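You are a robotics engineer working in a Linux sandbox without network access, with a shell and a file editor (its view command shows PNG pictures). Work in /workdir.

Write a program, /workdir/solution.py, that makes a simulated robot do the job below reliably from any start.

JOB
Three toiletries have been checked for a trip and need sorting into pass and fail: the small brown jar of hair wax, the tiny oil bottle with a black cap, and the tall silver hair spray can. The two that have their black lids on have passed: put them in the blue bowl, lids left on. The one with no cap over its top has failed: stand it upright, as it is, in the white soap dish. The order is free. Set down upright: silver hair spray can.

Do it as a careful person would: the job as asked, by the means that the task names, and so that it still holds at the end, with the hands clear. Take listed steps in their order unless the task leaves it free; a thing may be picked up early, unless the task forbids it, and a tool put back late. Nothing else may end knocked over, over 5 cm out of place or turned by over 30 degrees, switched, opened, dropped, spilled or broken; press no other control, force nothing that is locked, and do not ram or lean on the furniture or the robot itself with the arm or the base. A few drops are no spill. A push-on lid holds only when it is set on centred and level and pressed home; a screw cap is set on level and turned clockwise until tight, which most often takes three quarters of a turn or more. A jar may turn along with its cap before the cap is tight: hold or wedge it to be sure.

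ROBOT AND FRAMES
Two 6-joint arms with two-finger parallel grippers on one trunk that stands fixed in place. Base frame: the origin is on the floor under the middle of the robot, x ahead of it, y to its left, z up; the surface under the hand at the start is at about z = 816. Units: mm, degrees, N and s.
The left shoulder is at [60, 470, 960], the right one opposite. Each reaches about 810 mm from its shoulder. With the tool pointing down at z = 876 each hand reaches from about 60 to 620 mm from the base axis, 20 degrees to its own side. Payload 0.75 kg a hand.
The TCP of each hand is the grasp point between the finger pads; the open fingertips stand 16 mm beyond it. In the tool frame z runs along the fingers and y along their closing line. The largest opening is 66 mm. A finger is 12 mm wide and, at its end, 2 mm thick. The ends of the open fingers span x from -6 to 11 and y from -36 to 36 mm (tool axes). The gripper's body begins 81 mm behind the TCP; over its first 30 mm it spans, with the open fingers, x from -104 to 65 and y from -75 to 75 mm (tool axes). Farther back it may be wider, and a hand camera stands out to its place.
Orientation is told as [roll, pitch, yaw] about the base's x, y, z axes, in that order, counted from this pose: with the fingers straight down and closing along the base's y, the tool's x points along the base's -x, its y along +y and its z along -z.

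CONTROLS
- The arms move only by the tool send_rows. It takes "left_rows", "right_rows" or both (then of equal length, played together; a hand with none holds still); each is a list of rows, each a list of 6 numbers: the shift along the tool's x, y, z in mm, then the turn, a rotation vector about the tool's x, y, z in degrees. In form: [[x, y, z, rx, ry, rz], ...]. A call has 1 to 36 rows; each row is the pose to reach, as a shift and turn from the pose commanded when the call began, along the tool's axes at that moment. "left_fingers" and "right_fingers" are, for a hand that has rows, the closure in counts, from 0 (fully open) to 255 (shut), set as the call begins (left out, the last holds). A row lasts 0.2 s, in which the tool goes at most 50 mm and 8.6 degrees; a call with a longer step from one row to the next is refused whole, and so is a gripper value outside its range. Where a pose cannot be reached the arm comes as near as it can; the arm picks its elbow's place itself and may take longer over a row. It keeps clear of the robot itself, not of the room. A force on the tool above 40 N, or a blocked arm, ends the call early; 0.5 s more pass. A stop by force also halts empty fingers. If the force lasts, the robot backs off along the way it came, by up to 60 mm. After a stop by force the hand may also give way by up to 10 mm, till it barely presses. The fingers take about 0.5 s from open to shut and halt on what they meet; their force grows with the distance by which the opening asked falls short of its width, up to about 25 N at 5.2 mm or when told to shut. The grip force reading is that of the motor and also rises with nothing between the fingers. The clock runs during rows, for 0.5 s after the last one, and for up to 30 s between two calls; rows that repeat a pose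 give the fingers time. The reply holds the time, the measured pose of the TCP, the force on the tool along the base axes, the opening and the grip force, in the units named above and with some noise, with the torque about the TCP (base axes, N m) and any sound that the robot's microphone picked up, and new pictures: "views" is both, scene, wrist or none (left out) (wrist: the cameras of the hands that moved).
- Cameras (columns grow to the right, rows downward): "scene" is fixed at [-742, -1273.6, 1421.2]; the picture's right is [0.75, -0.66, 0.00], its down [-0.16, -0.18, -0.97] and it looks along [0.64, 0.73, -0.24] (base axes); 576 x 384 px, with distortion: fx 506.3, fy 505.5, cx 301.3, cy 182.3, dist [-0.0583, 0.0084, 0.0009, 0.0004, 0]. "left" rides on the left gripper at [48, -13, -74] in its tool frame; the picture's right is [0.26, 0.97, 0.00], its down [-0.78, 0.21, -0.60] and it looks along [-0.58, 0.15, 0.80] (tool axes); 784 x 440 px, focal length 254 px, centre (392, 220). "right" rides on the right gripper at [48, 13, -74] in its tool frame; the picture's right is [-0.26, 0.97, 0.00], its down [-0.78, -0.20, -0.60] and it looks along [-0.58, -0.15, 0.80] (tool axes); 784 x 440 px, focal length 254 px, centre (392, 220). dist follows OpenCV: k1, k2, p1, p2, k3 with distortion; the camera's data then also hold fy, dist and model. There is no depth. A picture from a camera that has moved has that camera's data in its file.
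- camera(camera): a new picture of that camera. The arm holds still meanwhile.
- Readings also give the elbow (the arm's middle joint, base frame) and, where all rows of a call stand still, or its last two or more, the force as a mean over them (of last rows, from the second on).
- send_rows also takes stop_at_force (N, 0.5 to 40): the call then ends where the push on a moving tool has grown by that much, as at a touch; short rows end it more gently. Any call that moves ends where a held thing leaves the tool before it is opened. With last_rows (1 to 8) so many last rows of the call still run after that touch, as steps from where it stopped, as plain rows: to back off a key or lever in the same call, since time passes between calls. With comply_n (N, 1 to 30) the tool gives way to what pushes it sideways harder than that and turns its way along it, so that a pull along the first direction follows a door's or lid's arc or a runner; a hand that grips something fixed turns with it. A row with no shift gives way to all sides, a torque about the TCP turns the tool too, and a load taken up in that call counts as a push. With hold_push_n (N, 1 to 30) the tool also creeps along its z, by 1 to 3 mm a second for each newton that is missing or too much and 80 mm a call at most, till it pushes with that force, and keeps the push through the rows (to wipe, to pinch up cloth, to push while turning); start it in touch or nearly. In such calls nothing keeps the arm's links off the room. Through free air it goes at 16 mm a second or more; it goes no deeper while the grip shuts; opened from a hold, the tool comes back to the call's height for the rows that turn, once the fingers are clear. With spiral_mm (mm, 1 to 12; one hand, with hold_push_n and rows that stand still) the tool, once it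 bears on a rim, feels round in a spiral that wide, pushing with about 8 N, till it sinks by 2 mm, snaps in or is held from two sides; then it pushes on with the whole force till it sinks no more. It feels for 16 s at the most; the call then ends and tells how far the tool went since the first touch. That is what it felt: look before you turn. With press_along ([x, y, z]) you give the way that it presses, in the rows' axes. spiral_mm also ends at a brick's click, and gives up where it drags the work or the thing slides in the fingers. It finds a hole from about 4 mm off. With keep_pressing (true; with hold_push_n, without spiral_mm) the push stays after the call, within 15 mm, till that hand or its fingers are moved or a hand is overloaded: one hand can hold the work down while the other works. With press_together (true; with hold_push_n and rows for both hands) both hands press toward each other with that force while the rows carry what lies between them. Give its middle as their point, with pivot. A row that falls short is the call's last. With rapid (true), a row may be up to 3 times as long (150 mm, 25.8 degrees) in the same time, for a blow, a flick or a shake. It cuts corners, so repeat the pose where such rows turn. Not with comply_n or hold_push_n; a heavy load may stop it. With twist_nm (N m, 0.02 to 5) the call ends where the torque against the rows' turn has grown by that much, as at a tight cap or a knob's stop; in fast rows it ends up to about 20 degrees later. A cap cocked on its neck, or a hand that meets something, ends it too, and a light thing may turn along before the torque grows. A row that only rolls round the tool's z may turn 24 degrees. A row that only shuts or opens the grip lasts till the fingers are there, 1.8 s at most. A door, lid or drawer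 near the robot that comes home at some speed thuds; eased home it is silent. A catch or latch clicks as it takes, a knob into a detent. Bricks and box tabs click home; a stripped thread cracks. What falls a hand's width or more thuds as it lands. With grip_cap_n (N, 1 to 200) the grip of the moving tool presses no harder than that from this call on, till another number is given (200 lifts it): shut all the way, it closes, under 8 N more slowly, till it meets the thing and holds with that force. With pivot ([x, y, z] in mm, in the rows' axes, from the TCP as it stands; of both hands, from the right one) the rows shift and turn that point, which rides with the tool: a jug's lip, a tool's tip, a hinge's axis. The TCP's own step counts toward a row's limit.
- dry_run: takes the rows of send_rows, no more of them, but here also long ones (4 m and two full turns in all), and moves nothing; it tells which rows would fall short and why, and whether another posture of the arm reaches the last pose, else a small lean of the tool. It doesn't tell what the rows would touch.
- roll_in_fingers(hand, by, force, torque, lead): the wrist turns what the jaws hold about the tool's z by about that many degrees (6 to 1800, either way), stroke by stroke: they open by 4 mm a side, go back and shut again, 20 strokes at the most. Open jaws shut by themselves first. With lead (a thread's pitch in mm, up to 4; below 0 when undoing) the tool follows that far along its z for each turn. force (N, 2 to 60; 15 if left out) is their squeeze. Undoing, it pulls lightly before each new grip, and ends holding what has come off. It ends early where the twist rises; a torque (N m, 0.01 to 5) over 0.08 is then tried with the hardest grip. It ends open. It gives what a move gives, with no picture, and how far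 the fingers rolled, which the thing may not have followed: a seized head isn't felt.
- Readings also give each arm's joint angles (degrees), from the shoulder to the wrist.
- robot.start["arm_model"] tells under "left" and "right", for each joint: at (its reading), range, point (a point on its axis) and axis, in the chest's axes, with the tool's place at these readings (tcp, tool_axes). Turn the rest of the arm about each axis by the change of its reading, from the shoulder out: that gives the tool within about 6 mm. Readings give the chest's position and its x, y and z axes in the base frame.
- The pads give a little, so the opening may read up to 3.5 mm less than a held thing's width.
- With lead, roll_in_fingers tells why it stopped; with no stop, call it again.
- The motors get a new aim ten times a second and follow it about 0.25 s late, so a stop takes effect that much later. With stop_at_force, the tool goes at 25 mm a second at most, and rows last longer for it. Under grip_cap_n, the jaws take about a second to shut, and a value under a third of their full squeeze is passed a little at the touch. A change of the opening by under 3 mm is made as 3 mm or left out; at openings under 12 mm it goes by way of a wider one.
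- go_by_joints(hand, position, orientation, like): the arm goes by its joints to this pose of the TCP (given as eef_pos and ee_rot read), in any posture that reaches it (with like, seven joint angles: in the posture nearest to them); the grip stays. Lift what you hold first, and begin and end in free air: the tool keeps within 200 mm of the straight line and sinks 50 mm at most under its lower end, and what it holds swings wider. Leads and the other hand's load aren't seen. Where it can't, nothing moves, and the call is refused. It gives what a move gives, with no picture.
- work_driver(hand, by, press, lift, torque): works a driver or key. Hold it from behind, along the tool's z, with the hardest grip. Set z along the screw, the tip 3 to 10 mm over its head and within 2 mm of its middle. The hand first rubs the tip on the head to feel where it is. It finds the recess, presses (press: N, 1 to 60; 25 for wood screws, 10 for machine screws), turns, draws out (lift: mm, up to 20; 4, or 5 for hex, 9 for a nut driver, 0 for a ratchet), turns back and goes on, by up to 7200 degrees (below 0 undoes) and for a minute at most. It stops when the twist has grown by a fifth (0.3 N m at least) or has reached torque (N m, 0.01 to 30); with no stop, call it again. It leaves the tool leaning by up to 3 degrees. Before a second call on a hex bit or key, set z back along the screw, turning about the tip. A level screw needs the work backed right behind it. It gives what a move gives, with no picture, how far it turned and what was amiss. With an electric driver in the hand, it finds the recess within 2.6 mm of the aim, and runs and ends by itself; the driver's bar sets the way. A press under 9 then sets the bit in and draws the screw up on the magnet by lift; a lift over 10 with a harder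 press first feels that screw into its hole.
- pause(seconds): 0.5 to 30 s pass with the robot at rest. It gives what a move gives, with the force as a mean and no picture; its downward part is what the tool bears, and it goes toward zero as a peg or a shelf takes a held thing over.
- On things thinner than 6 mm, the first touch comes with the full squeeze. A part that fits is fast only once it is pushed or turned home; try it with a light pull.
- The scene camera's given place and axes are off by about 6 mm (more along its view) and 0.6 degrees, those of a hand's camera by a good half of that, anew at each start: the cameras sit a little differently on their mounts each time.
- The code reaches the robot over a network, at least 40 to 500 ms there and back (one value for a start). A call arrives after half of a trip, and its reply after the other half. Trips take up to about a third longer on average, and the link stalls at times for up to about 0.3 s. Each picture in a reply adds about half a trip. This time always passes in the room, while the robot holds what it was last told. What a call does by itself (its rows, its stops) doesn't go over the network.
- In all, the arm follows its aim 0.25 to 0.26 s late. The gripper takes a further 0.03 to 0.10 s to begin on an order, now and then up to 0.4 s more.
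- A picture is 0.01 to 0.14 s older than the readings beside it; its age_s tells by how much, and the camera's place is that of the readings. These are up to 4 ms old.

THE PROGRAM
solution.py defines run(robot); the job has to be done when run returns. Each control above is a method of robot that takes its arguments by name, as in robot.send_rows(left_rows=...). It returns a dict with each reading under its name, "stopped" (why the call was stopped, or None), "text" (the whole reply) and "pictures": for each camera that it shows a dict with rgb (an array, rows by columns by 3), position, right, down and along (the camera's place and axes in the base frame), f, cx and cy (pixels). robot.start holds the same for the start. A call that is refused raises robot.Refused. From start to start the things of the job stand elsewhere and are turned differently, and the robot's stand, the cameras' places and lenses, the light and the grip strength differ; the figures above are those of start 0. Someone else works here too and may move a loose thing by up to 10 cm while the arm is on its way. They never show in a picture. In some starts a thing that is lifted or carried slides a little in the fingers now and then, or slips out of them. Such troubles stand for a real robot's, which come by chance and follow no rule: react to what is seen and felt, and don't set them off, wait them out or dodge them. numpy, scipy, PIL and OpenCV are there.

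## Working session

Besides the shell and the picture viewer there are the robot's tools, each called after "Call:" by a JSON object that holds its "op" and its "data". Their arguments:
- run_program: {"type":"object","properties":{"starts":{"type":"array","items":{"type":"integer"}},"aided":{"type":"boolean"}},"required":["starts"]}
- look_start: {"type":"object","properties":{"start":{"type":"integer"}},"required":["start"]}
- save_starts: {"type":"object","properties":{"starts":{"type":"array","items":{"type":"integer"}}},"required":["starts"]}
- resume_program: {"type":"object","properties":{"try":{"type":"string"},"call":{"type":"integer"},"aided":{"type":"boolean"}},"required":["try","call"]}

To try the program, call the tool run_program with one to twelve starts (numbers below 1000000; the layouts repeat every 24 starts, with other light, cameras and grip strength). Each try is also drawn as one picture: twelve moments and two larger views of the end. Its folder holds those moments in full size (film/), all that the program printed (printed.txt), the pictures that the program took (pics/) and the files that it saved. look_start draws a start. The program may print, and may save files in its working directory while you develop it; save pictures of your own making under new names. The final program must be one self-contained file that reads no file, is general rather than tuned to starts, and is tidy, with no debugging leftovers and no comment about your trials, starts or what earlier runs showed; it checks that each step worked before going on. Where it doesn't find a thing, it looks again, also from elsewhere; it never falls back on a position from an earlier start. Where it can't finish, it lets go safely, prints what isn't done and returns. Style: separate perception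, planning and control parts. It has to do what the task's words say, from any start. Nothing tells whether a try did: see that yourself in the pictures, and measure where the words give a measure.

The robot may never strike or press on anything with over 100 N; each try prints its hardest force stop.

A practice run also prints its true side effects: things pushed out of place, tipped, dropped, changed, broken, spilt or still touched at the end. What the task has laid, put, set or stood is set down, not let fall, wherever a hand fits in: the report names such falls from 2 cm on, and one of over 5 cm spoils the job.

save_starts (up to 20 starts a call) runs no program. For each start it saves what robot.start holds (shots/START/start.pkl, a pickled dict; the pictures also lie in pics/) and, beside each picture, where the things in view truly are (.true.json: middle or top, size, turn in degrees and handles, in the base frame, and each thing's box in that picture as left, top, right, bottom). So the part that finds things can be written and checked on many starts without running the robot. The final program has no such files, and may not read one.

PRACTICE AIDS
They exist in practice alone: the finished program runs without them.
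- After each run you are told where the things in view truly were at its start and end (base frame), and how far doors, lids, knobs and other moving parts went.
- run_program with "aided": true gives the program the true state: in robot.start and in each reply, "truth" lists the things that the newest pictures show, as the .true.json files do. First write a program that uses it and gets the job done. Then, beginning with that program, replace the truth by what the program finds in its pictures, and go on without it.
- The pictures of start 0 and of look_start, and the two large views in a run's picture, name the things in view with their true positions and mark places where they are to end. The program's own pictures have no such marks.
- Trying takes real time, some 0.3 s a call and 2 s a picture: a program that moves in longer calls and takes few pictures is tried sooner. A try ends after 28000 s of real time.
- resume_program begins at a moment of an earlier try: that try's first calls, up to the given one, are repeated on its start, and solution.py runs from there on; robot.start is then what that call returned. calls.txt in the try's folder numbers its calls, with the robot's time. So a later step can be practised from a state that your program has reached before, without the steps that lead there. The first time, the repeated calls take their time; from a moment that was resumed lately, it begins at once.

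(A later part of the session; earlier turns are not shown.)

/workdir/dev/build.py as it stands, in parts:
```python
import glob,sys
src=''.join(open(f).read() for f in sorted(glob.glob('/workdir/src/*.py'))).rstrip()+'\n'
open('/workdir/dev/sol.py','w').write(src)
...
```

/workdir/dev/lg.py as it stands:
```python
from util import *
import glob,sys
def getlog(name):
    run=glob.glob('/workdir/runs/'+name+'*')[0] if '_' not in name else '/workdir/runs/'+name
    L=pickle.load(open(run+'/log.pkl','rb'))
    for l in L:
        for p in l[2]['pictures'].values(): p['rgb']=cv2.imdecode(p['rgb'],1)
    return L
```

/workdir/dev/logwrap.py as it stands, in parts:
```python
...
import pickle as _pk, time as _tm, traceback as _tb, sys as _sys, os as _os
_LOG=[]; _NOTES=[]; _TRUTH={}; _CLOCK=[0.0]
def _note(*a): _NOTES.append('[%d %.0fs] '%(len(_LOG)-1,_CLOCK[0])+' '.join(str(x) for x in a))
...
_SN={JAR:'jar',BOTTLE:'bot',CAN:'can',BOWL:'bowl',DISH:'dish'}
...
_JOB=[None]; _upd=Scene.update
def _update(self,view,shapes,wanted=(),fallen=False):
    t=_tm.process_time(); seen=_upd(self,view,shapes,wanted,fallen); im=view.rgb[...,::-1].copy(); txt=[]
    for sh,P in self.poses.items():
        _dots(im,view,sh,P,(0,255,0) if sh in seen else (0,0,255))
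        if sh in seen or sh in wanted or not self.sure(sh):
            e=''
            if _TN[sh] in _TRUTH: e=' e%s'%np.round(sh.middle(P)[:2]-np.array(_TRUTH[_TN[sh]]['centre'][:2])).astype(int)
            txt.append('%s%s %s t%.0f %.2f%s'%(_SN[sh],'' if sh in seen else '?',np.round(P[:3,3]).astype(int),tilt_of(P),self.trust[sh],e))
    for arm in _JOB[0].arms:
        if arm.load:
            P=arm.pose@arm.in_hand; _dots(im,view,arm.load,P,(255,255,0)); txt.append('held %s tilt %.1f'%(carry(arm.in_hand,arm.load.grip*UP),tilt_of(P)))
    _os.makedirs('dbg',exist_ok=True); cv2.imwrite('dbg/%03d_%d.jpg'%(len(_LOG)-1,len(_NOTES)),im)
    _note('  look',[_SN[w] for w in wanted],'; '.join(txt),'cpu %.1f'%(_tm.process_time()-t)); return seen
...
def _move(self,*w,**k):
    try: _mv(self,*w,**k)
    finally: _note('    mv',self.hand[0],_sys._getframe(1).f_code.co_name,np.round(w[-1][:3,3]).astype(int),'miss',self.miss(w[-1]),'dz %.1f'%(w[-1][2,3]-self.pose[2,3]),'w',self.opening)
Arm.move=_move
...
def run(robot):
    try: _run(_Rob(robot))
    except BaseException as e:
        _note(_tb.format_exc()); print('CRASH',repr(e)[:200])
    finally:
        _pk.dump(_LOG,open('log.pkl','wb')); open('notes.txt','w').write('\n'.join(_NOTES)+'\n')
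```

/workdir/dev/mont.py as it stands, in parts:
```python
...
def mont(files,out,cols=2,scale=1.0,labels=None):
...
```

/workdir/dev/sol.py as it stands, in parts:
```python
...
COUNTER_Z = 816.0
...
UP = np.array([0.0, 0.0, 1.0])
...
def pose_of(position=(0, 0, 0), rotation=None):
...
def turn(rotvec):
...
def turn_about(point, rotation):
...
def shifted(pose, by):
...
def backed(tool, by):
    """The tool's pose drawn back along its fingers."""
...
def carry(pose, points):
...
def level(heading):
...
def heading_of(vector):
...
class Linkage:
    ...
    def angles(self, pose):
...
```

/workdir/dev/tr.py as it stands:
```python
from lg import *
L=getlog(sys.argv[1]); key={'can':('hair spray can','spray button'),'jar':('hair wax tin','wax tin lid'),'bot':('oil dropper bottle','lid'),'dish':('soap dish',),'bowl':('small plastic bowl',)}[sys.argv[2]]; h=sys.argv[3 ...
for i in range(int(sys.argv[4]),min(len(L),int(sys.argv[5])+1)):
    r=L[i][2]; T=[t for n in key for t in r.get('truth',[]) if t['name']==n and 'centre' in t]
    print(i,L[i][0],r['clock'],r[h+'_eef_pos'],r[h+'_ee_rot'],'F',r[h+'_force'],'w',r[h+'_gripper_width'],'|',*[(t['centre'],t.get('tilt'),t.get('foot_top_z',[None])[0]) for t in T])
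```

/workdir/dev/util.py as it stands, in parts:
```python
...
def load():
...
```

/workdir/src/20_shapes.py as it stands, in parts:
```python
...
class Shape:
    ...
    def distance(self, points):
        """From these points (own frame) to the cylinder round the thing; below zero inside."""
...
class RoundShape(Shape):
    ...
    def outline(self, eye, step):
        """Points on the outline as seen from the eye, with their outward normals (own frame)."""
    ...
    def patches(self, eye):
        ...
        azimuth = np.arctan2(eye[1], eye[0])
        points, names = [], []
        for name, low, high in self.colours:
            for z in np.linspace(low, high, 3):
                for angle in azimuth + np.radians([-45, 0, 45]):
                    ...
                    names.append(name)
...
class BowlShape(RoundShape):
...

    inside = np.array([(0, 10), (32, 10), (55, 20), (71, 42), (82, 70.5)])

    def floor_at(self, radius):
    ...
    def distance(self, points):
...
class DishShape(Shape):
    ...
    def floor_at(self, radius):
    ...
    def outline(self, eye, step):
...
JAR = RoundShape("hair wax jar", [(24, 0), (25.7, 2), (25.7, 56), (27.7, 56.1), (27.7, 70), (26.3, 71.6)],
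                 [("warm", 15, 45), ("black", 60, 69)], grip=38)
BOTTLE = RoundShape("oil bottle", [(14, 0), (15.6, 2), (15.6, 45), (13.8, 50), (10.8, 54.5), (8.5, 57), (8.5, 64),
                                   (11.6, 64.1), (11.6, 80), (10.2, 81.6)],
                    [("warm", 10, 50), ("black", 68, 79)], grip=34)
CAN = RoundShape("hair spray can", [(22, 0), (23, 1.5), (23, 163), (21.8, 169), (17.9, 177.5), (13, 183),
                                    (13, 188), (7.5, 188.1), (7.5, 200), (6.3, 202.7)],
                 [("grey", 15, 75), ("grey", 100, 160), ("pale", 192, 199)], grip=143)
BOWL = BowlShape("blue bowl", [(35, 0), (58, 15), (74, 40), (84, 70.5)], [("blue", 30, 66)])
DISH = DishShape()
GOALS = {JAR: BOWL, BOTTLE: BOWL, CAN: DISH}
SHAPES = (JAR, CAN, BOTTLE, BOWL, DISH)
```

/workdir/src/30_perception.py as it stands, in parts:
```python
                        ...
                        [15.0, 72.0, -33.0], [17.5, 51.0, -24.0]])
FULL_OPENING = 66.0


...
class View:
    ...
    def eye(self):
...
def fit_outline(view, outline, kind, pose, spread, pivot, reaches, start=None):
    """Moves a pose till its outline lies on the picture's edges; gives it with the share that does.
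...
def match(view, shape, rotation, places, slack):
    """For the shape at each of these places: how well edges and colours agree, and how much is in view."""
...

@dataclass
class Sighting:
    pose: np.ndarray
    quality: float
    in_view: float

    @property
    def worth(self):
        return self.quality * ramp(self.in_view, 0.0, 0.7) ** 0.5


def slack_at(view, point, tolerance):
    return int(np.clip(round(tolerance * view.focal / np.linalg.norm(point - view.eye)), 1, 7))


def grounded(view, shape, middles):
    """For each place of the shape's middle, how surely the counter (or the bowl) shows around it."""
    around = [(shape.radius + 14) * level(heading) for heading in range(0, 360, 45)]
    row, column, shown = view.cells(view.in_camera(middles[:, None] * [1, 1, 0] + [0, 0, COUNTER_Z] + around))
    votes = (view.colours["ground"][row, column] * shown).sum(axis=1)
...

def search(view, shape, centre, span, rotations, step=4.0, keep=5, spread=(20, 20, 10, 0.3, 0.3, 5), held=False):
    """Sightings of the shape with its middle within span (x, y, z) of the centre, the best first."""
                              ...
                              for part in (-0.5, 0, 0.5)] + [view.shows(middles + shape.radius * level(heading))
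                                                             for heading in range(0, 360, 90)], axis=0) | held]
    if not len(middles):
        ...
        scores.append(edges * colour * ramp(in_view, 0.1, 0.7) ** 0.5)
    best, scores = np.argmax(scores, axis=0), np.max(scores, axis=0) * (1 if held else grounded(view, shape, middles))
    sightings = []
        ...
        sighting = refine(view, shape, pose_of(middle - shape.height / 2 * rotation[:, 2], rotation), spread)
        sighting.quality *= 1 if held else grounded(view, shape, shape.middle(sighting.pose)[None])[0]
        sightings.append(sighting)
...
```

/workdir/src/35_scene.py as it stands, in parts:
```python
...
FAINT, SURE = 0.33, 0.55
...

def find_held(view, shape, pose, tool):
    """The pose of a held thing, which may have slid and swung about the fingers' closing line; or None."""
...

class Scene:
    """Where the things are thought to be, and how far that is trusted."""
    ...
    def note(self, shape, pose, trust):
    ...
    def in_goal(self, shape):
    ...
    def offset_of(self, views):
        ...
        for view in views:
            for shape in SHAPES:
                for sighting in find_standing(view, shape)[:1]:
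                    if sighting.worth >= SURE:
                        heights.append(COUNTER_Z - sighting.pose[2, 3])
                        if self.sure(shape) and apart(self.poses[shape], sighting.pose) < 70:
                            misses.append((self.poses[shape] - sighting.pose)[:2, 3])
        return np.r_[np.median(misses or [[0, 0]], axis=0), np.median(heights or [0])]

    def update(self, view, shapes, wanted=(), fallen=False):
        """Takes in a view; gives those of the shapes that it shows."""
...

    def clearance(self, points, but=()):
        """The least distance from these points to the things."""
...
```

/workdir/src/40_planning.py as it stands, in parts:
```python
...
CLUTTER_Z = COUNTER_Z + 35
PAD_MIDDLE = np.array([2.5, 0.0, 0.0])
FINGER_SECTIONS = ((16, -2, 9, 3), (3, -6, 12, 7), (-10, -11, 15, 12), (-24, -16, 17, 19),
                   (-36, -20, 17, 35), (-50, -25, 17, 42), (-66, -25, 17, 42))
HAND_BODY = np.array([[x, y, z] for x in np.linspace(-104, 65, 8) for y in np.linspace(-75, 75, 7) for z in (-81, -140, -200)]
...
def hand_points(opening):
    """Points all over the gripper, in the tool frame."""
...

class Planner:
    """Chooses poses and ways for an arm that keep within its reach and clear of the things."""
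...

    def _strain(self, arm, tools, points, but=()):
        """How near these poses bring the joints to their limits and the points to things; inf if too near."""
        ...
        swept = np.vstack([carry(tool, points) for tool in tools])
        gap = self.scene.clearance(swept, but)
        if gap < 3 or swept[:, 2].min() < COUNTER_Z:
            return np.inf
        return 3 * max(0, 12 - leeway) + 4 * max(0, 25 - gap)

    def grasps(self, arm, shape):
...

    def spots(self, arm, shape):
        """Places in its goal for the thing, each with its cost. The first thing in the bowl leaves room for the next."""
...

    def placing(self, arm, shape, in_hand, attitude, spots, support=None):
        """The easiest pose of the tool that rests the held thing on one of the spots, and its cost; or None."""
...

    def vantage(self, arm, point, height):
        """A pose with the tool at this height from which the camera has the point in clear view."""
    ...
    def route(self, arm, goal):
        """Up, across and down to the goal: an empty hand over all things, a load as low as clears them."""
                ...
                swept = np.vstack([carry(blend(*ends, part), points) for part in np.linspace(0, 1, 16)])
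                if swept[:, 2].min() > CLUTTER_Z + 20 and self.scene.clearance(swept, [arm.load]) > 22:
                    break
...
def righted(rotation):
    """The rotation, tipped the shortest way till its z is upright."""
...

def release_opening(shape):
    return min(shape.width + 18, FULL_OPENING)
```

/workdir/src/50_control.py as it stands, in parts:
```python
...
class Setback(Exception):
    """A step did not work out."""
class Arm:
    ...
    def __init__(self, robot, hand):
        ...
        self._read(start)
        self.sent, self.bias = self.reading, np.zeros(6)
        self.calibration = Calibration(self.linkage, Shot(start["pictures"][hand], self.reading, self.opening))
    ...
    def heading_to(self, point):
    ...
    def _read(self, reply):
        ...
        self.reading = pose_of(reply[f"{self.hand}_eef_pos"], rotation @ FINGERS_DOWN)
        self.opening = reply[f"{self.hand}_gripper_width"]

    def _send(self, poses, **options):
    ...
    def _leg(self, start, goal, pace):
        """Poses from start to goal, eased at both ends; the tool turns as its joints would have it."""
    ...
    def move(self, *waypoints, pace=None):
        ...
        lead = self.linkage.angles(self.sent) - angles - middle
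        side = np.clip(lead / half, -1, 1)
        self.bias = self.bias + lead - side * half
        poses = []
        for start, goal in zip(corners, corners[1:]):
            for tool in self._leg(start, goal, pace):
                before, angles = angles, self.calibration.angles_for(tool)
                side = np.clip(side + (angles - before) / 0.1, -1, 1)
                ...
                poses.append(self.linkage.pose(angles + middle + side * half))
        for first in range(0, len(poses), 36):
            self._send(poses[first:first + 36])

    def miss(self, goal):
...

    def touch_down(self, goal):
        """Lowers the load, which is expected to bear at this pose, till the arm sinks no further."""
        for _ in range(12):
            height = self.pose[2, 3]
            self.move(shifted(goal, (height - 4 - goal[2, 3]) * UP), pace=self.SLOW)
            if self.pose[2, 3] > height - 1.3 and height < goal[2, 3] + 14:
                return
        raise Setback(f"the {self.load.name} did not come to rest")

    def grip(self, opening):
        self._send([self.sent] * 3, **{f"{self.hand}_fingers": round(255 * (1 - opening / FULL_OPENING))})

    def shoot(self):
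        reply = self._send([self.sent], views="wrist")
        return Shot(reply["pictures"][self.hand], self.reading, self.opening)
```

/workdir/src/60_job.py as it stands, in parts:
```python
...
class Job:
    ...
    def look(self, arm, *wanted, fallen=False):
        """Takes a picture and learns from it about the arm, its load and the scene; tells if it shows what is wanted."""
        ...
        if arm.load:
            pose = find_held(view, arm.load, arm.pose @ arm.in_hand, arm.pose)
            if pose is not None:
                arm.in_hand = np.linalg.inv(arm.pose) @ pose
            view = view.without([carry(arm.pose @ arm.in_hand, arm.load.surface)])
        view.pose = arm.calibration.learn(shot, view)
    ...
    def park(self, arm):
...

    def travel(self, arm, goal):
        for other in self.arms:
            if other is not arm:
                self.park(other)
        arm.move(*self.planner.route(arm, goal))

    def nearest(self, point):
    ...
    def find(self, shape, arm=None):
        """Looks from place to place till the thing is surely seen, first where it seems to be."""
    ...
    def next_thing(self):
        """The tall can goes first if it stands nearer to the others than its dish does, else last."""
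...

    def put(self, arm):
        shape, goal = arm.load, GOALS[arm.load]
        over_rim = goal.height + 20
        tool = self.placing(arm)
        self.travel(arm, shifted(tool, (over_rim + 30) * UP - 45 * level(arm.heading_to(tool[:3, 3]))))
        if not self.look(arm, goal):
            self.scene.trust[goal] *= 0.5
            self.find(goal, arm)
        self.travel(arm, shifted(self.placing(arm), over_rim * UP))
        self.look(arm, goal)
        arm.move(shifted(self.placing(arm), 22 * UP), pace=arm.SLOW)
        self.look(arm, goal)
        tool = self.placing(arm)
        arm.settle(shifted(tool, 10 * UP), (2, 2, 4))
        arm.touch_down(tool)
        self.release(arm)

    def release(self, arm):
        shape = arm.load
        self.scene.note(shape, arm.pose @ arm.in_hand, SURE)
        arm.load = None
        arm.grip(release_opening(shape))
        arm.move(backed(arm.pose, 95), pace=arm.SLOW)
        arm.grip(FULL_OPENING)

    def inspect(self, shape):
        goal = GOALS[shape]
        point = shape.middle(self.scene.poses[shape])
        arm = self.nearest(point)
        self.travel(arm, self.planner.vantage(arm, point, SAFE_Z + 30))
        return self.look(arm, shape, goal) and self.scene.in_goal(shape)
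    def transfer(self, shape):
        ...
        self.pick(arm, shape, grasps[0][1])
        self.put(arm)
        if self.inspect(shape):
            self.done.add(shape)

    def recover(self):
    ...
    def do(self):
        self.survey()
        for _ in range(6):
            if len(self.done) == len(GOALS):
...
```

```bash
cd /workdir && python3 - <<'EOF'
def sub(p,*pairs):
    p='/workdir/'+p; s=open(p).read()
    for a,b in pairs:
        assert s.count(a)==1,(p,a,s.count(a)); s=s.replace(a,b)
    open(p,'w').write(s)
open('/workdir/dev/ed.py','w').write('''def sub(p,*pairs):
    p='/workdir/'+p; s=open(p).read()
    for a,b in pairs:
        assert s.count(a)==1,(p,a,s.count(a)); s=s.replace(a,b)
    open(p,'w').write(s)
def between(p,a,b,new):
    p='/workdir/'+p; s=open(p).read(); i=s.index(a); j=s.index(b,i+1) if b else len(s)
    open(p,'w').write(s[:i]+new+s[j:])
''')
import sys; sys.path.insert(0,'dev')
from ed import *
sub('src/20_shapes.py',
('''        for name, low, high in self.colours:
''','''        for name, low, high in self.colours if np.hypot(eye[0], eye[1]) > self.radius + 0.2 * abs(eye[2]) else []:
'''),
('''(13, 188), (7.5, 188.1), (7.5, 200), (6.3, 202.7)]''','''(13, 188), (1.7, 188.1), (1.7, 191), (7.5, 191.1), (7.5, 201), (6.3, 202.7)]'''),
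('[(0, 10), (32, 10), (55, 20), (71, 42), (82, 70.5)]','[(0, 7), (34, 7), (55, 18), (71, 42), (82, 70.5)]'))
between('src/35_scene.py','def find_held','class Scene','''def find_held(view, shape, in_hand, mount):
    """A held thing's pose in the tool frame: it may have slid between the pads, or swung about their closing line."""
    view = copy.copy(view)
    view.pose = mount

    def fitted(pose):
        pose, share = fit_outline(view, lambda eye: shape.outline(eye, 2.0), "edge", pose, (2, 0.5, 2, 0.5, 2, 0.1),
                                  carry(np.linalg.inv(pose), PAD_MIDDLE), (5, 3.5, 2, 1.5))
        return Sighting(pose, share, 1.0)

    slides = np.array([[across, 0, along] for across in range(-6, 7, 2) for along in range(-30, 9, 2)], float)
    best, score = in_hand, 0.0
    for swing in range(-18, 19, 3):
        pose = turn_about(PAD_MIDDLE, turn([0, swing, 0])) @ in_hand
        moves = slides @ np.c_[np.cross([0, 1, 0], pose[:3, 2]), [0, 1, 0], pose[:3, 2]].T
        edges, _, in_view = match(view, shape, pose[:3, :3], pose[:3, 3] + moves, 4)
        scores = edges * np.sqrt(in_view)
        if scores.max() > score:
            best, score = shifted(pose, moves[scores.argmax()]), scores.max()
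    stayed, moved = fitted(in_hand), fitted(best)
    if moved.quality > max(1.25 * stayed.quality, 0.4):
        return moved.pose
    return stayed.pose if stayed.quality > 0.4 else in_hand


''')
sub('src/30_perception.py',('FULL_OPENING = 66.0\n','PAD_MIDDLE = np.array([2.5, 0.0, 0.0])\nFULL_OPENING = 66.0\n'),
(', held=False):','):'),(', axis=0) | held]',', axis=0)]'),
('(1 if held else grounded(view, shape, middles))','grounded(view, shape, middles)'),
('1 if held else grounded(view, shape, shape.middle','grounded(view, shape, shape.middle'))
sub('src/40_planning.py',('PAD_MIDDLE = np.array([2.5, 0.0, 0.0])\n',''),
('''class Planner:''','''@dataclass
class Berth:
    """A way to set a thing down: the tool's heading, and where the thing's middle goes, from the middle of its support."""
    heading: float
    offset: np.ndarray

    def pose(self, shape, in_hand, attitude, support, base):
        """The thing's pose at rest. The can, and whatever is nearly upright, is righted."""
        if shape is CAN or attitude[2, 2] > 0.7:
            attitude = righted(attitude)
        facing = heading_of((attitude @ in_hand[:3, :3].T)[:, 1]) - 90
        rotation = turn((self.heading - facing) * UP) @ attitude
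        pose = pose_of(base + self.offset - shape.height / 2 * rotation[:, 2], rotation)
        points = carry(pose, shape.surface) - base
        floor = support.floor_at(np.linalg.norm(points[:, :2], axis=1)) if support else 0.0
        return shifted(pose, (floor - points[:, 2]).max() * UP)


class Planner:'''),
('def _strain(self, arm, tools, points, but=()):','def _strain(self, arm, tools, points, but):'),
('''        gap = self.scene.clearance(swept, but)
        if gap < 3 or swept[:, 2].min() < COUNTER_Z:
            return np.inf
        return 3 * max(0, 12 - leeway) + 4 * max(0, 25 - gap)
''','''        gaps = self.scene.gaps(swept, but)
        if min(gaps.values(), default=np.inf) < 3 or swept[:, 2].min() < COUNTER_Z:
            return np.inf
        return 3 * max(0, 12 - leeway) + sum(4 * max(0, (30 if shape is CAN else 14) - gap) for shape, gap in gaps.items())
'''),
('self.scene.clearance(swept, [arm.load]) > 22','self.scene.clear(swept, 22, [arm.load])'))
between('src/40_planning.py','    def spots(self','    def vantage','''    def offsets(self, arm, shape):
        """Places for the thing in its goal, each with its cost. The first thing in the bowl leaves room for the next."""
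        if GOALS[shape] is DISH:
            return [(0, np.zeros(3))]
        ahead = arm.heading_to(self.scene.poses[BOWL][:3, 3])
        if not any(self.scene.in_goal(other) for other in (JAR, BOTTLE) if other is not shape):
            return [(0, (44 - shape.radius) * level(ahead))]
        return [(3 * out + 0.1 * abs(aside), out * level(ahead + 180 + aside))
                for out in range(12, 55, 4) for aside in range(-180, 180, 20)]

    def berth(self, arm, shape, in_hand, attitude, support, base, offsets):
        """The easiest way to set the held thing down on the support (None: the counter) and its cost, or None."""
        points, best, least = hand_points(release_opening(shape)), None, np.inf
        for cost, offset in sorted(offsets, key=lambda pair: pair[0]):
            for aside in sorted(range(-90, 91, 15), key=abs):
                if least <= cost + 0.4 * abs(aside):
                    break
                berth = Berth(arm.heading_to(base + offset) + aside, offset)
                pose = berth.pose(shape, in_hand, attitude, support, base)
                if self.scene.clear(carry(pose, shape.surface), 3, [shape, support]):
                    tool = pose @ np.linalg.inv(in_hand)
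                    tools = [tool, shifted(tool, 40 * UP), shifted(tool, 80 * UP), backed(tool, 40), backed(tool, 90)]
                    total = cost + 0.4 * abs(aside) + self._strain(arm, tools, points, [shape])
                    if total < least:
                        best, least = berth, total
        return best, least

''')
between('src/35_scene.py','    def clearance',None,'''    def gaps(self, points, but):
        """For each thing but these, its least distance from the points."""
        return {shape: shape.distance(carry(np.linalg.inv(pose), points)).min()
                for shape, pose in self.poses.items() if shape not in but}

    def clear(self, points, margin, but):
        return all(gap > margin for gap in self.gaps(points, but).values())
''')
sub('src/50_control.py',
('self.sent, self.bias = self.reading, np.zeros(6)','self.sent, self.bias, self.dragged = self.reading, np.zeros(6), np.zeros(6)'),
('''        self.opening = reply[f"{self.hand}_gripper_width"]
''','''        self.opening, self.upthrust = reply[f"{self.hand}_gripper_width"], reply[f"{self.hand}_force"][2]
'''),
('''        side = np.clip(lead / half, -1, 1)
''','''        side = np.where(self.dragged, self.dragged, np.clip(lead / half, -1, 1))
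'''),
('''        poses = []
        for start, goal in zip(corners, corners[1:]):
            for tool in self._leg(start, goal, pace):
''','''        poses, last_corner = [], angles
        for start, goal in zip(corners, corners[1:]):
            last_corner = angles
            for tool in self._leg(start, goal, pace):
'''),
('''        for first in range(0, len(poses), 36):
            self._send(poses[first:first + 36])
''','''        self.dragged = np.zeros(6)
        for first in range(0, len(poses), 36):
            self._send(poses[first:first + 36])
        self.dragged = np.where((self.linkage.angles(self.reading) - last_corner) * side > 0.1, np.sign(side), 0)
'''))
between('src/50_control.py','    def touch_down','    def grip','''    def touch_down(self, goal):
        """Lowers the load, which is expected to bear at this pose, till the arm stalls and feels it bear."""
        free = []
        while self.pose[2, 3] > goal[2, 3] - 35 and len(free) < 40:
            height = self.pose[2, 3]
            step = 4.0 if height > goal[2, 3] + 9 else 2.0
            self.move(shifted(goal, (height - step - goal[2, 3]) * UP), pace=self.SLOW)
            sunk = height - self.pose[2, 3]
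            if free and sunk < 0.5 * step and self.upthrust > np.percentile(free, 60) + 3:
                return
            free.append(self.upthrust)
        raise Setback(f"the {self.load.name} did not come to rest")

''')
sub('src/60_job.py',('''            pose = find_held(view, arm.load, arm.pose @ arm.in_hand, arm.pose)
            if pose is not None:
                arm.in_hand = np.linalg.inv(arm.pose) @ pose
''','''            arm.in_hand = find_held(view, arm.load, arm.in_hand, arm.calibration.mount)
'''),
('''    def travel(self, arm, goal):
        for other in self.arms:
            if other is not arm:
                self.park(other)
        arm.move(*self.planner.route(arm, goal))
''','''    def travel(self, arm, goal, descend=True):
        for other in self.arms:
            if other is not arm:
                self.park(other)
        arm.move(*self.planner.route(arm, goal)[:3 if descend else 2])
'''),
('''        self.scene.note(shape, arm.pose @ arm.in_hand, SURE)
''','''        self.scene.note(shape, pose, SURE)
'''),('def release(self, arm):','def release(self, arm, pose):'),
('''                for shape in SHAPES:
                    self.find(shape)
                self.transfer(self.next_thing())
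''','''                for shape in SHAPES:
                    if shape not in self.done:
                        self.find(shape)
                shape = self.next_thing()
                if not self.scene.in_goal(shape):
                    self.transfer(shape)
                if self.inspect(shape):
                    self.done.add(shape)
'''),('''        self.put(arm)
        if self.inspect(shape):
            self.done.add(shape)
''','''        self.put(arm)
'''),('for _ in range(6):','for _ in range(8):'))
between('src/60_job.py','    def placing','    def release','''    def put(self, arm):
        shape, support = arm.load, GOALS[arm.load]

        def stance():
            return shape, arm.in_hand, (arm.pose @ arm.in_hand)[:3, :3], support, self.scene.poses[support][:3, 3]

        def choose():
            berth = self.planner.berth(arm, *stance(), self.planner.offsets(arm, shape))[0]
            if berth is None:
                raise Setback(f"there is no way to set the {shape.name} into the {support.name}")
            return berth

        def tool(height):
            return shifted(berth.pose(*stance()) @ np.linalg.inv(arm.in_hand), height * UP)

        berth = choose()
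        aside = -85 * arm.side * level(berth.heading + 90) if support is DISH else 0
        self.travel(arm, shifted(tool(support.height + 45), aside - 30 * level(berth.heading)), descend=False)
        if not self.look(arm, support):
            self.scene.trust[support] *= 0.5
            self.find(support, arm)
        berth = choose()
        self.travel(arm, tool(support.height + 18))
        self.look(arm, support)
        arm.move(tool(22), pace=arm.SLOW)
        self.look(arm, support)
        arm.touch_down(tool(0))
        self.release(arm, berth.pose(*stance()))

''')
sub('dev/logwrap.py',('''    _os.makedirs('dbg',exist_ok=True)''','''    _VIEWS.append(dict(i=len(_LOG)-1,pose=view.pose,before=before,wanted=[_SN[w] for w in wanted],arms={a.hand:dict(mount=a.calibration.mount,pose=a.pose,load=a.load and _SN[a.load],in_hand=a.in_hand,w=a.opening) for a in _JOB[0].arms},after={_SN[k]:(v,self.trust[k]) for k,v in self.poses.items()}))
    _os.makedirs('dbg',exist_ok=True)'''),
('t=_tm.process_time(); seen=','before={_SN[k]:(v,self.trust[k]) for k,v in self.poses.items()}; t=_tm.process_time(); seen='),
('_LOG=[];','_LOG=[]; _VIEWS=[];'),("_pk.dump(_LOG,open('log.pkl','wb'));","_pk.dump(_LOG,open('log.pkl','wb')); _pk.dump(_VIEWS,open('views.pkl','wb'));"),
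("'w',self.opening)","'w',self.opening,'Fz',self.upthrust)"))
EOF
python3 dev/build.py logwrap.py && python3 -c "import solution"
```

```text
(no output)
```

Call:
{"op": "run_program", "data": {"starts": [0,11,2], "aided": true}}

```text
start 0: the program ran to its end; ended at 196 s after 99 calls; force stops 0; side effects: none; picture: runs/006_start0/film.png
truly, at the start (base frame, mm): hair wax tin middle [283.0, -90.0, 850.0], turned -90.0 degrees; small plastic bowl middle [355.0, -263.0, 852.0], turned 40.0 degrees; oil dropper bottle middle [243.0, -10.0, 856.0], turned -90.0 degrees; hair spray can middle [443.0, 9.0, 910.0], turned 107.0 degrees; soap dish top [439.0, 181.0, 826.0], turned -169.0 degrees; wax tin lid middle [283.0, -90.0, 880.0], turned -90.0 degrees; spray button middle [443.0, 9.0, 1013.0], slid to -0.0 (shut 0.0, open 3.0); lid middle [243.0, -10.0, 890.0], turned -90.0 degrees; pumice stone middle [393.0, -80.0, 833.0], turned -90.0 degrees; soap dish middle [439.0, 181.0, 828.0], turned -169.0 degrees
truly, at the end (base frame, mm): hair wax tin middle [366.0, -254.0, 857.0], turned -116.0 degrees; small plastic bowl middle [355.0, -264.0, 852.0], turned 40.0 degrees; oil dropper bottle middle [333.0, -280.0, 864.0], turned -122.0 degrees; hair spray can middle [439.0, 180.0, 919.0], turned 119.0 degrees; soap dish top [439.0, 181.0, 826.0], turned -169.0 degrees; lid middle [333.0, -279.0, 898.0], turned -122.0 degrees; spray button middle [439.0, 180.0, 1022.0], slid to -0.0 (shut 0.0, open 3.0); wax tin lid middle [366.0, -254.0, 887.0], turned -116.0 degrees; sponge middle [580.0, 420.0, 832.0]; soap dish middle [439.0, 181.0, 828.0], turned -169.0 degrees; toothbrush middle [530.0, -600.0, 824.0], turned -95.0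 degrees; nail brush middle [580.0, 530.0, 833.0], turned -5.0 degrees
truly, parts that move: spray button slides from 0 (shut) to 3 (open) mm: -0 at the start, -0 to -0 on the way, -0 at the end; drain stopper slides from 0 (shut) to 11 (open) mm: -0 at the start, -0 to -0 on the way, -0 at the end; soap pump slides from 0 (shut) to 15 (open) mm: -0 at the start, -0 to -0 on the way, -0 at the end; right cupboard door turns from 0 (shut) to 95 (open) degrees: 0 at the start, 0 to 0 on the way, 0 at the end; left cupboard door turns from 0 (shut) to 95 (open) degrees: 0 at the start, 0 to 0 on the way, 0 at the end
Not done: []

start 11: the program ran to its end; ended at 215 s after 103 calls; force stops 0; side effects: none; picture: runs/006_start11/film.png
truly, at the start (base frame, mm): hair wax tin middle [330.0, 20.0, 850.0], turned -90.0 degrees; small plastic bowl middle [366.0, -162.0, 852.0], turned 56.0 degrees; oil dropper bottle middle [290.0, 100.0, 856.0], turned -90.0 degrees; hair spray can middle [278.0, 163.0, 910.0], turned -57.0 degrees; soap dish top [368.0, 361.0, 826.0], turned 21.0 degrees; spray button middle [278.0, 163.0, 1013.0], slid to -0.0 (shut 0.0, open 3.0); wax tin lid middle [330.0, 20.0, 880.0], turned -90.0 degrees; lid middle [290.0, 100.0, 890.0], turned -90.0 degrees; pumice stone middle [440.0, 30.0, 833.0], turned -90.0 degrees; soap dish middle [368.0, 361.0, 828.0], turned 21.0 degrees
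truly, at the end (base frame, mm): hair wax tin middle [376.0, -158.0, 857.0], turned -106.0 degrees; small plastic bowl middle [364.0, -168.0, 852.0], turned 56.0 degrees; oil dropper bottle middle [346.0, -187.0, 864.0], turned -122.0 degrees; hair spray can middle [368.0, 362.0, 919.0], turned -21.0 degrees; spray button middle [368.0, 362.0, 1022.0], slid to -0.0 (shut 0.0, open 3.0); soap dish middle [368.0, 361.0, 828.0], turned 21.0 degrees; lid middle [346.0, -187.0, 899.0], turned -122.0 degrees; wax tin lid middle [376.0, -158.0, 887.0], turned -106.0 degrees; toothbrush middle [530.0, -550.0, 824.0], turned -95.0 degrees; sponge middle [580.0, 470.0, 832.0]; toothbrush middle [600.0, -540.0, 824.0], turned -86.0 degrees; nail brush middle [580.0, 580.0, 833.0], turned -5.0 degrees
truly, parts that move: spray button slides from 0 (shut) to 3 (open) mm: -0 at the start, -0 to -0 on the way, -0 at the end; left cupboard door turns from 0 (shut) to 95 (open) degrees: 0 at the start, 0 to 0 on the way, 0 at the end; right cupboard door turns from 0 (shut) to 95 (open) degrees: 0 at the start, 0 to 0 on the way, 0 at the end
Not done: []

start 2: the program ran to its end; ended at 170 s after 79 calls; force stops 0; side effects: essential oil is still touched; picture: runs/006_start2/film.png
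truly, at the start (base frame, mm): hair wax tin middle [330.0, 79.0, 850.0], turned -90.0 degrees; small plastic bowl middle [371.0, -170.0, 852.0], turned 31.0 degrees; oil dropper bottle middle [290.0, 159.0, 856.0], turned -90.0 degrees; hair spray can middle [416.0, 199.0, 910.0], turned 27.0 degrees; soap dish top [375.0, 355.0, 826.0], turned 32.0 degrees; spray button middle [416.0, 199.0, 1013.0], slid to -0.0 (shut 0.0, open 3.0); lid middle [290.0, 159.0, 890.0], turned -90.0 degrees; toothbrush middle [530.0, -500.0, 824.0], turned -95.0 degrees; wax tin lid middle [330.0, 79.0, 880.0], turned -90.0 degrees; toothbrush middle [600.0, -490.0, 824.0], turned -86.0 degrees; soap dish middle [375.0, 355.0, 828.0], turned 32.0 degrees; pumice stone middle [440.0, 89.0, 833.0], turned -90.0 degrees; tumbler middle [730.0, -420.0, 862.0], turned -90.0 degrees; bar of soap middle [650.0, -710.0, 831.0], turned -102.0 degrees; top toiletry drawer middle [443.0, -643.0, 657.0], slid to 0.0 (shut 0.0, open 400.0); toothbrush pot middle [770.0, -550.0, 866.0], turned -90.0 degrees
truly, at the end (base frame, mm): hair wax tin middle [380.0, -162.0, 857.0], turned -105.0 degrees; small plastic bowl middle [371.0, -169.0, 852.0], turned 30.0 degrees; oil dropper bottle middle [291.0, 160.0, 856.0], turned -90.0 degrees; hair spray can middle [375.0, 355.0, 919.0], turned 44.0 degrees; soap dish top [375.0, 355.0, 826.0], turned 32.0 degrees; lid middle [291.0, 160.0, 891.0], turned -90.0 degrees; spray button middle [375.0, 355.0, 1022.0], slid to -0.0 (shut 0.0, open 3.0); pumice stone middle [440.0, 89.0, 833.0], turned -90.0 degrees; soap dish middle [375.0, 355.0, 828.0], turned 32.0 degrees; wax tin lid middle [380.0, -162.0, 887.0], turned -105.0 degrees; left cupboard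 door middle [259.0, 259.0, 443.0], turned to 0.0 degrees (shut 0.0, open 95.0); sponge middle [580.0, 520.0, 832.0]
truly, parts that move: spray button slides from 0 (shut) to 3 (open) mm: -0 at the start, -0 to -0 on the way, -0 at the end; top toiletry drawer slides from 0 (shut) to 400 (open) mm: 0 at the start, 0 to 0 on the way, 0 at the end; soap pump slides from 0 (shut) to 15 (open) mm: -0 at the start, -0 to -0 on the way, -0 at the end; right cupboard door turns from 0 (shut) to 95 (open) degrees: 0 at the start, 0 to 0 on the way, 0 at the end; left cupboard door turns from 0 (shut) to 95 (open) degrees: 0 at the start, 0 to 0 on the way, 0 at the end
Setback: there is no way to set the oil bottle into the blue bowl.
Not done: ['oil bottle']
```

```bash
cd /workdir && grep -v " mv " runs/006_start2/notes.txt | cut -c1-200 | tail -22; echo; sed -n '/PICK right bot/,$p' runs/006_start11/notes.txt | cut -c1-170;  cd dev; python3 tr.py 006_start11 bowl right 60 103 | awk '{print $1,$2,$(NF-4),$(NF-3)}' | uniq -f2
```

```text
[37 84s] INSPECT can
[39 86s]   look ['can', 'dish'] dish [381 363 818] t0 0.77 e[6 8]; jar [336  87 818] t0 0.93 e[6 8]; can [382 362 827] t0 0.75 e[6 7] cpu 0.3
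[39 86s] -> True
[39 86s] PICK right jar Grasp(heading=np.float64(63.61342286505649), lean=18)
[42 96s]   look ['jar'] jar [335  86 815] t0 0.93 e[5 7]; bot [295 165 817] t0 0.86 e[5 6]; can [377 349 825] t4 0.83 e[4 1] cpu 0.3
[44 100s]   look ['jar'] jar [334  86 814] t0 0.93 e[4 7]; can [377 355 824] t3 0.83 e[4 6] cpu 0.4
[46 103s]   look ['jar'] jar [332  86 813] t0 0.93 e[2 7]; can [378 362 823] t1 0.83 e[3 8] cpu 0.3
[48 108s] PUT right
[50 115s]   look ['bowl'] bot [297 163 817] t0 0.86 e[7 4]; bowl [ 379 -161  813] t0 0.89 e[8 9]; held [7.7 0.  7.6] tilt 1.5 cpu 0.5
[52 118s]   look ['bowl'] bot [295 191 801] t0 0.86 e[ 5 32]; bowl [ 379 -162  815] t0 0.89 e[8 8]; held [7.7 0.1 7.6] tilt 1.1 cpu 0.5
[54 123s]   look ['bowl'] bowl [ 378 -161  815] t0 0.89 e[7 8]; held [7.7 0.2 7.6] tilt 0.7 cpu 0.3
[64 136s] RELEASE right
[67 143s] INSPECT jar
[69 148s]   look ['jar', 'bowl'] bowl [ 380 -161  815] t0 0.89 e[9 8]; jar [ 389 -149  817] t3 0.90 e[ 9 11] cpu 0.6
[69 148s] -> True
[69 148s] PICK right bot Grasp(heading=np.float64(70.40708729775008), lean=36)
[71 153s]   look ['bot'] dish [380 357 818] t0 0.77 e[5 2]; bot [299 170 812] t0 0.86 e[ 9 11]; can [384 365 824] t1 0.83 e[ 9 12] cpu 0.3
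[73 158s]   look ['bot'] bot [295 164 816] t0 0.86 e[5 5]; can [378 354 824] t2 0.83 e[5 3] cpu 0.4
[75 161s]   look ['bot'] bot [294 164 815] t0 0.86 e[5 5]; can [380 358 826] t3 0.84 e[6 8] cpu 0.3
[78 167s] PUT right
[78 167s] SETBACK there is no way to set the oil bottle into the blue bowl
[78 167s] RECOVER

[71 149s] PICK right bot Grasp(heading=np.float64(68.58968805196542), lean=18)
[72 154s]     mv r travel [ 262   47 1067] miss [-0.7 -2.4 -1.7] dz 1.9 w 66.0 Fz 9.5
[73 155s]   look ['bot'] dish [364 371 816] t0 0.83 e[-4 10]; bot [293 124 795] t0 0.85 e[ 3 24]; can [361 362 827] t2 0.87 e[-7  3] cpu 0.3
[74 158s]     mv r pick [281  93 949] miss [3.  0.3 4.8] dz -5.5 w 66.0 Fz -4.0
[75 159s]   look ['bot'] dish [362 371 815] t0 0.83 e[-6 10]; bot [284 113 815] t0 0.85 e[-5 13]; can [363 377 825] t1 0.87 e[-6 14] cpu 0.4
[76 161s]     mv r pick [278  96 912] miss [3.4 0.1 1.9] dz -2.9 w 66.0 Fz 5.2
[77 162s]   look ['bot'] dish [361 367 816] t0 0.83 e[-7  6]; bot [285 113 816] t0 0.85 e[-5 13]; can [363 378 814] t1 0.87 e[-6 14] cpu 0.4
[78 164s]     mv r settle [279  99 906] miss [ 0.5 -0.2  1.9] dz -1.9 w 66.0 Fz 6.7
[79 167s]     mv r pick [286 115 850] miss [ 0.4 -0.5 -0.1] dz -0.1 w 66.0 Fz 1.2
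[80 169s] PUT right
[81 176s]     mv r travel [ 321 -201  980] miss [-1.8  0.  -0.4] dz 0.9 w 30.5 Fz 0.2
[82 177s]   look ['bowl'] bowl [ 362 -154  815] t0 0.89 e[-5 13]; held [ 3.8 -0.  -1.6] tilt 0.6 cpu 0.4
[83 180s]     mv r travel [ 340 -177  952] miss [-2.1  0.9  0.8] dz -0.1 w 30.5 Fz -2.4
[84 181s]   look ['bowl'] bowl [ 362 -154  814] t0 0.89 e[-5 13]; held [ 3.1 -0.2 -1.2] tilt 0.6 cpu 0.4
[85 185s]     mv r put [ 339 -178  885] miss [ 2.  -2.6 -0.2] dz -0.4 w 30.5 Fz 6.8
[86 186s]   look ['bowl'] bowl [ 360 -154  814] t0 0.89 e[-7 13]; held [ 3.3 -0.2 -1.3] tilt 0.1 cpu 0.3
[87 188s]     mv r touch_down [ 337 -177  882] miss [-0.6  1.4 -0.5] dz 0.6 w 30.2 Fz 3.6
[88 189s]     mv r touch_down [ 337 -177  877] miss [ 0.7 -0.2  0.1] dz -0.3 w 30.2 Fz 4.9
[89 190s]     mv r touch_down [ 337 -177  873] miss [ 0.2 -1.   0.4] dz -0.4 w 30.2 Fz 6.2
[90 191s]     mv r touch_down [ 337 -177  870] miss [ 0.5 -0.8  0.4] dz -0.5 w 30.2 Fz 7.2
[91 192s]     mv r touch_down [ 337 -177  868] miss [-0.7 -0.6  0.1] dz 0.1 w 30.2 Fz 6.7
[92 193s]     mv r touch_down [ 337 -177  866] miss [-0.5  0.6 -0.4] dz 0.5 w 30.2 Fz -0.8
[93 194s]     mv r touch_down [ 337 -177  864] miss [1.2 1.1 0.6] dz -0.9 w 30.2 Fz 6.4
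[94 196s]     mv r touch_down [ 337 -177  862] miss [1.9 0.4 1.1] dz -1.6 w 30.2 Fz 8.8
[95 197s]     mv r touch_down [ 337 -177  862] miss [ 1.2 -0.5  1.2] dz -1.5 w 30.2 Fz 6.5
[96 198s]     mv r touch_down [ 337 -177  862] miss [ 0.3 -0.9  0.3] dz -0.4 w 30.2 Fz 11.3
[97 199s]     mv r touch_down [ 337 -177  860] miss [ 2.5 -0.5  1.1] dz -1.9 w 30.2 Fz 12.1
[97 199s] RELEASE right
[99 205s]     mv r release [ 317 -198  948] miss [-4.7  1.1 -5. ] dz 6.1 w 49.2 Fz -9.6
[100 206s] INSPECT bot
[101 209s]     mv r travel [ 324 -209 1097] miss [-1.9  1.8  1.4] dz -1.2 w 66.0 Fz -10.6
[102 210s]   look ['bot', 'bowl'] bowl [ 358 -154  813] t0 0.89 e[-6 14]; jar [ 368 -146  820] t1 0.88 e[-7 13]; bot [ 346 -166  820] t1 0.55 e[-1 21] cpu 0.6
[102 210s] -> True
[103 215s]     mv r park [ 295 -420 1135] miss [ 3.2  3.3 -2.1] dz 2.1 w 66.0 Fz 7.6
60 move<_move ([367.0, -167.0,
95 move<_move ([366.0, -169.0,
96 move<_move ([363.0, -172.0,
97 move<_move ([365.0, -170.0,
98 grip<release ([367.0, -169.0,
99 move<_move ([364.0, -168.0,
```

```bash
cd /workdir/dev; python3 tr.py 006_start2 jar right 46 52 | cut -c1-200; python3 - <<'EOF'
import glob
from mont import mont
g=lambda r,i: glob.glob(f'/workdir/runs/{r}/dbg/{i:03d}_*.jpg')[0]
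mont([g('006_start11',73),g('006_start11',86),g('006_start11',102),g('006_start2',50),g('006_start2',39),sorted(glob.glob('/workdir/runs/006_start2/dbg/*'))[7]],'/workdir/view/a.png',2,1.0)
EOF
```

```text
46 shoot<look 103.0 [321.9, 64.1, 916.6] [-0.8, -17.8, 62.6] F [1.7, 3.0, 5.1] w 66.0 | ([330.0, 79.0, 850.0], 0, 816.0) ([330.0, 79.0, 880.0], 0, 872.0)
47 move<_move 106.6 [330.5, 83.3, 859.5] [-0.2, -18.8, 62.9] F [-10.7, -20.7, 1.1] w 66.0 | ([330.0, 79.0, 850.0], 0, 816.0) ([330.0, 79.0, 880.0], 0, 872.0)
48 grip<pick 108.1 [331.3, 84.3, 859.3] [-0.3, -19.0, 62.9] F [-9.5, -18.4, 0.6] w 51.1 | ([331.0, 79.0, 850.0], 0, 816.0) ([331.0, 79.0, 880.0], 0, 872.0)
49 move<_move 113.8 [367.0, -164.5, 992.2] [-0.3, -18.8, 43.7] F [10.9, 12.6, -0.7] w 51.1 | ([364.0, -168.0, 978.0], 1, 943.0) ([364.0, -168.0, 1008.0], 1, 999.0)
50 shoot<look 114.9 [366.8, -164.7, 992.1] [-0.3, -18.8, 43.7] F [10.3, 11.4, -1.3] w 51.1 | ([364.0, -168.0, 978.0], 1, 943.0) ([364.0, -169.0, 1008.0], 1, 999.0)
51 move<_move 117.4 [388.3, -154.5, 965.6] [-0.1, -17.9, 43.2] F [-10.9, -10.3, -0.8] w 51.1 | ([386.0, -158.0, 951.0], 0, 917.0) ([386.0, -158.0, 981.0], 0, 973.0)
52 shoot<look 118.4 [389.9, -153.7, 966.2] [-0.1, -18.0, 43.3] F [-11.4, -10.2, -4.4] w 51.1 | ([387.0, -158.0, 952.0], 0, 918.0) ([387.0, -158.0, 982.0], 0, 974.0)
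```

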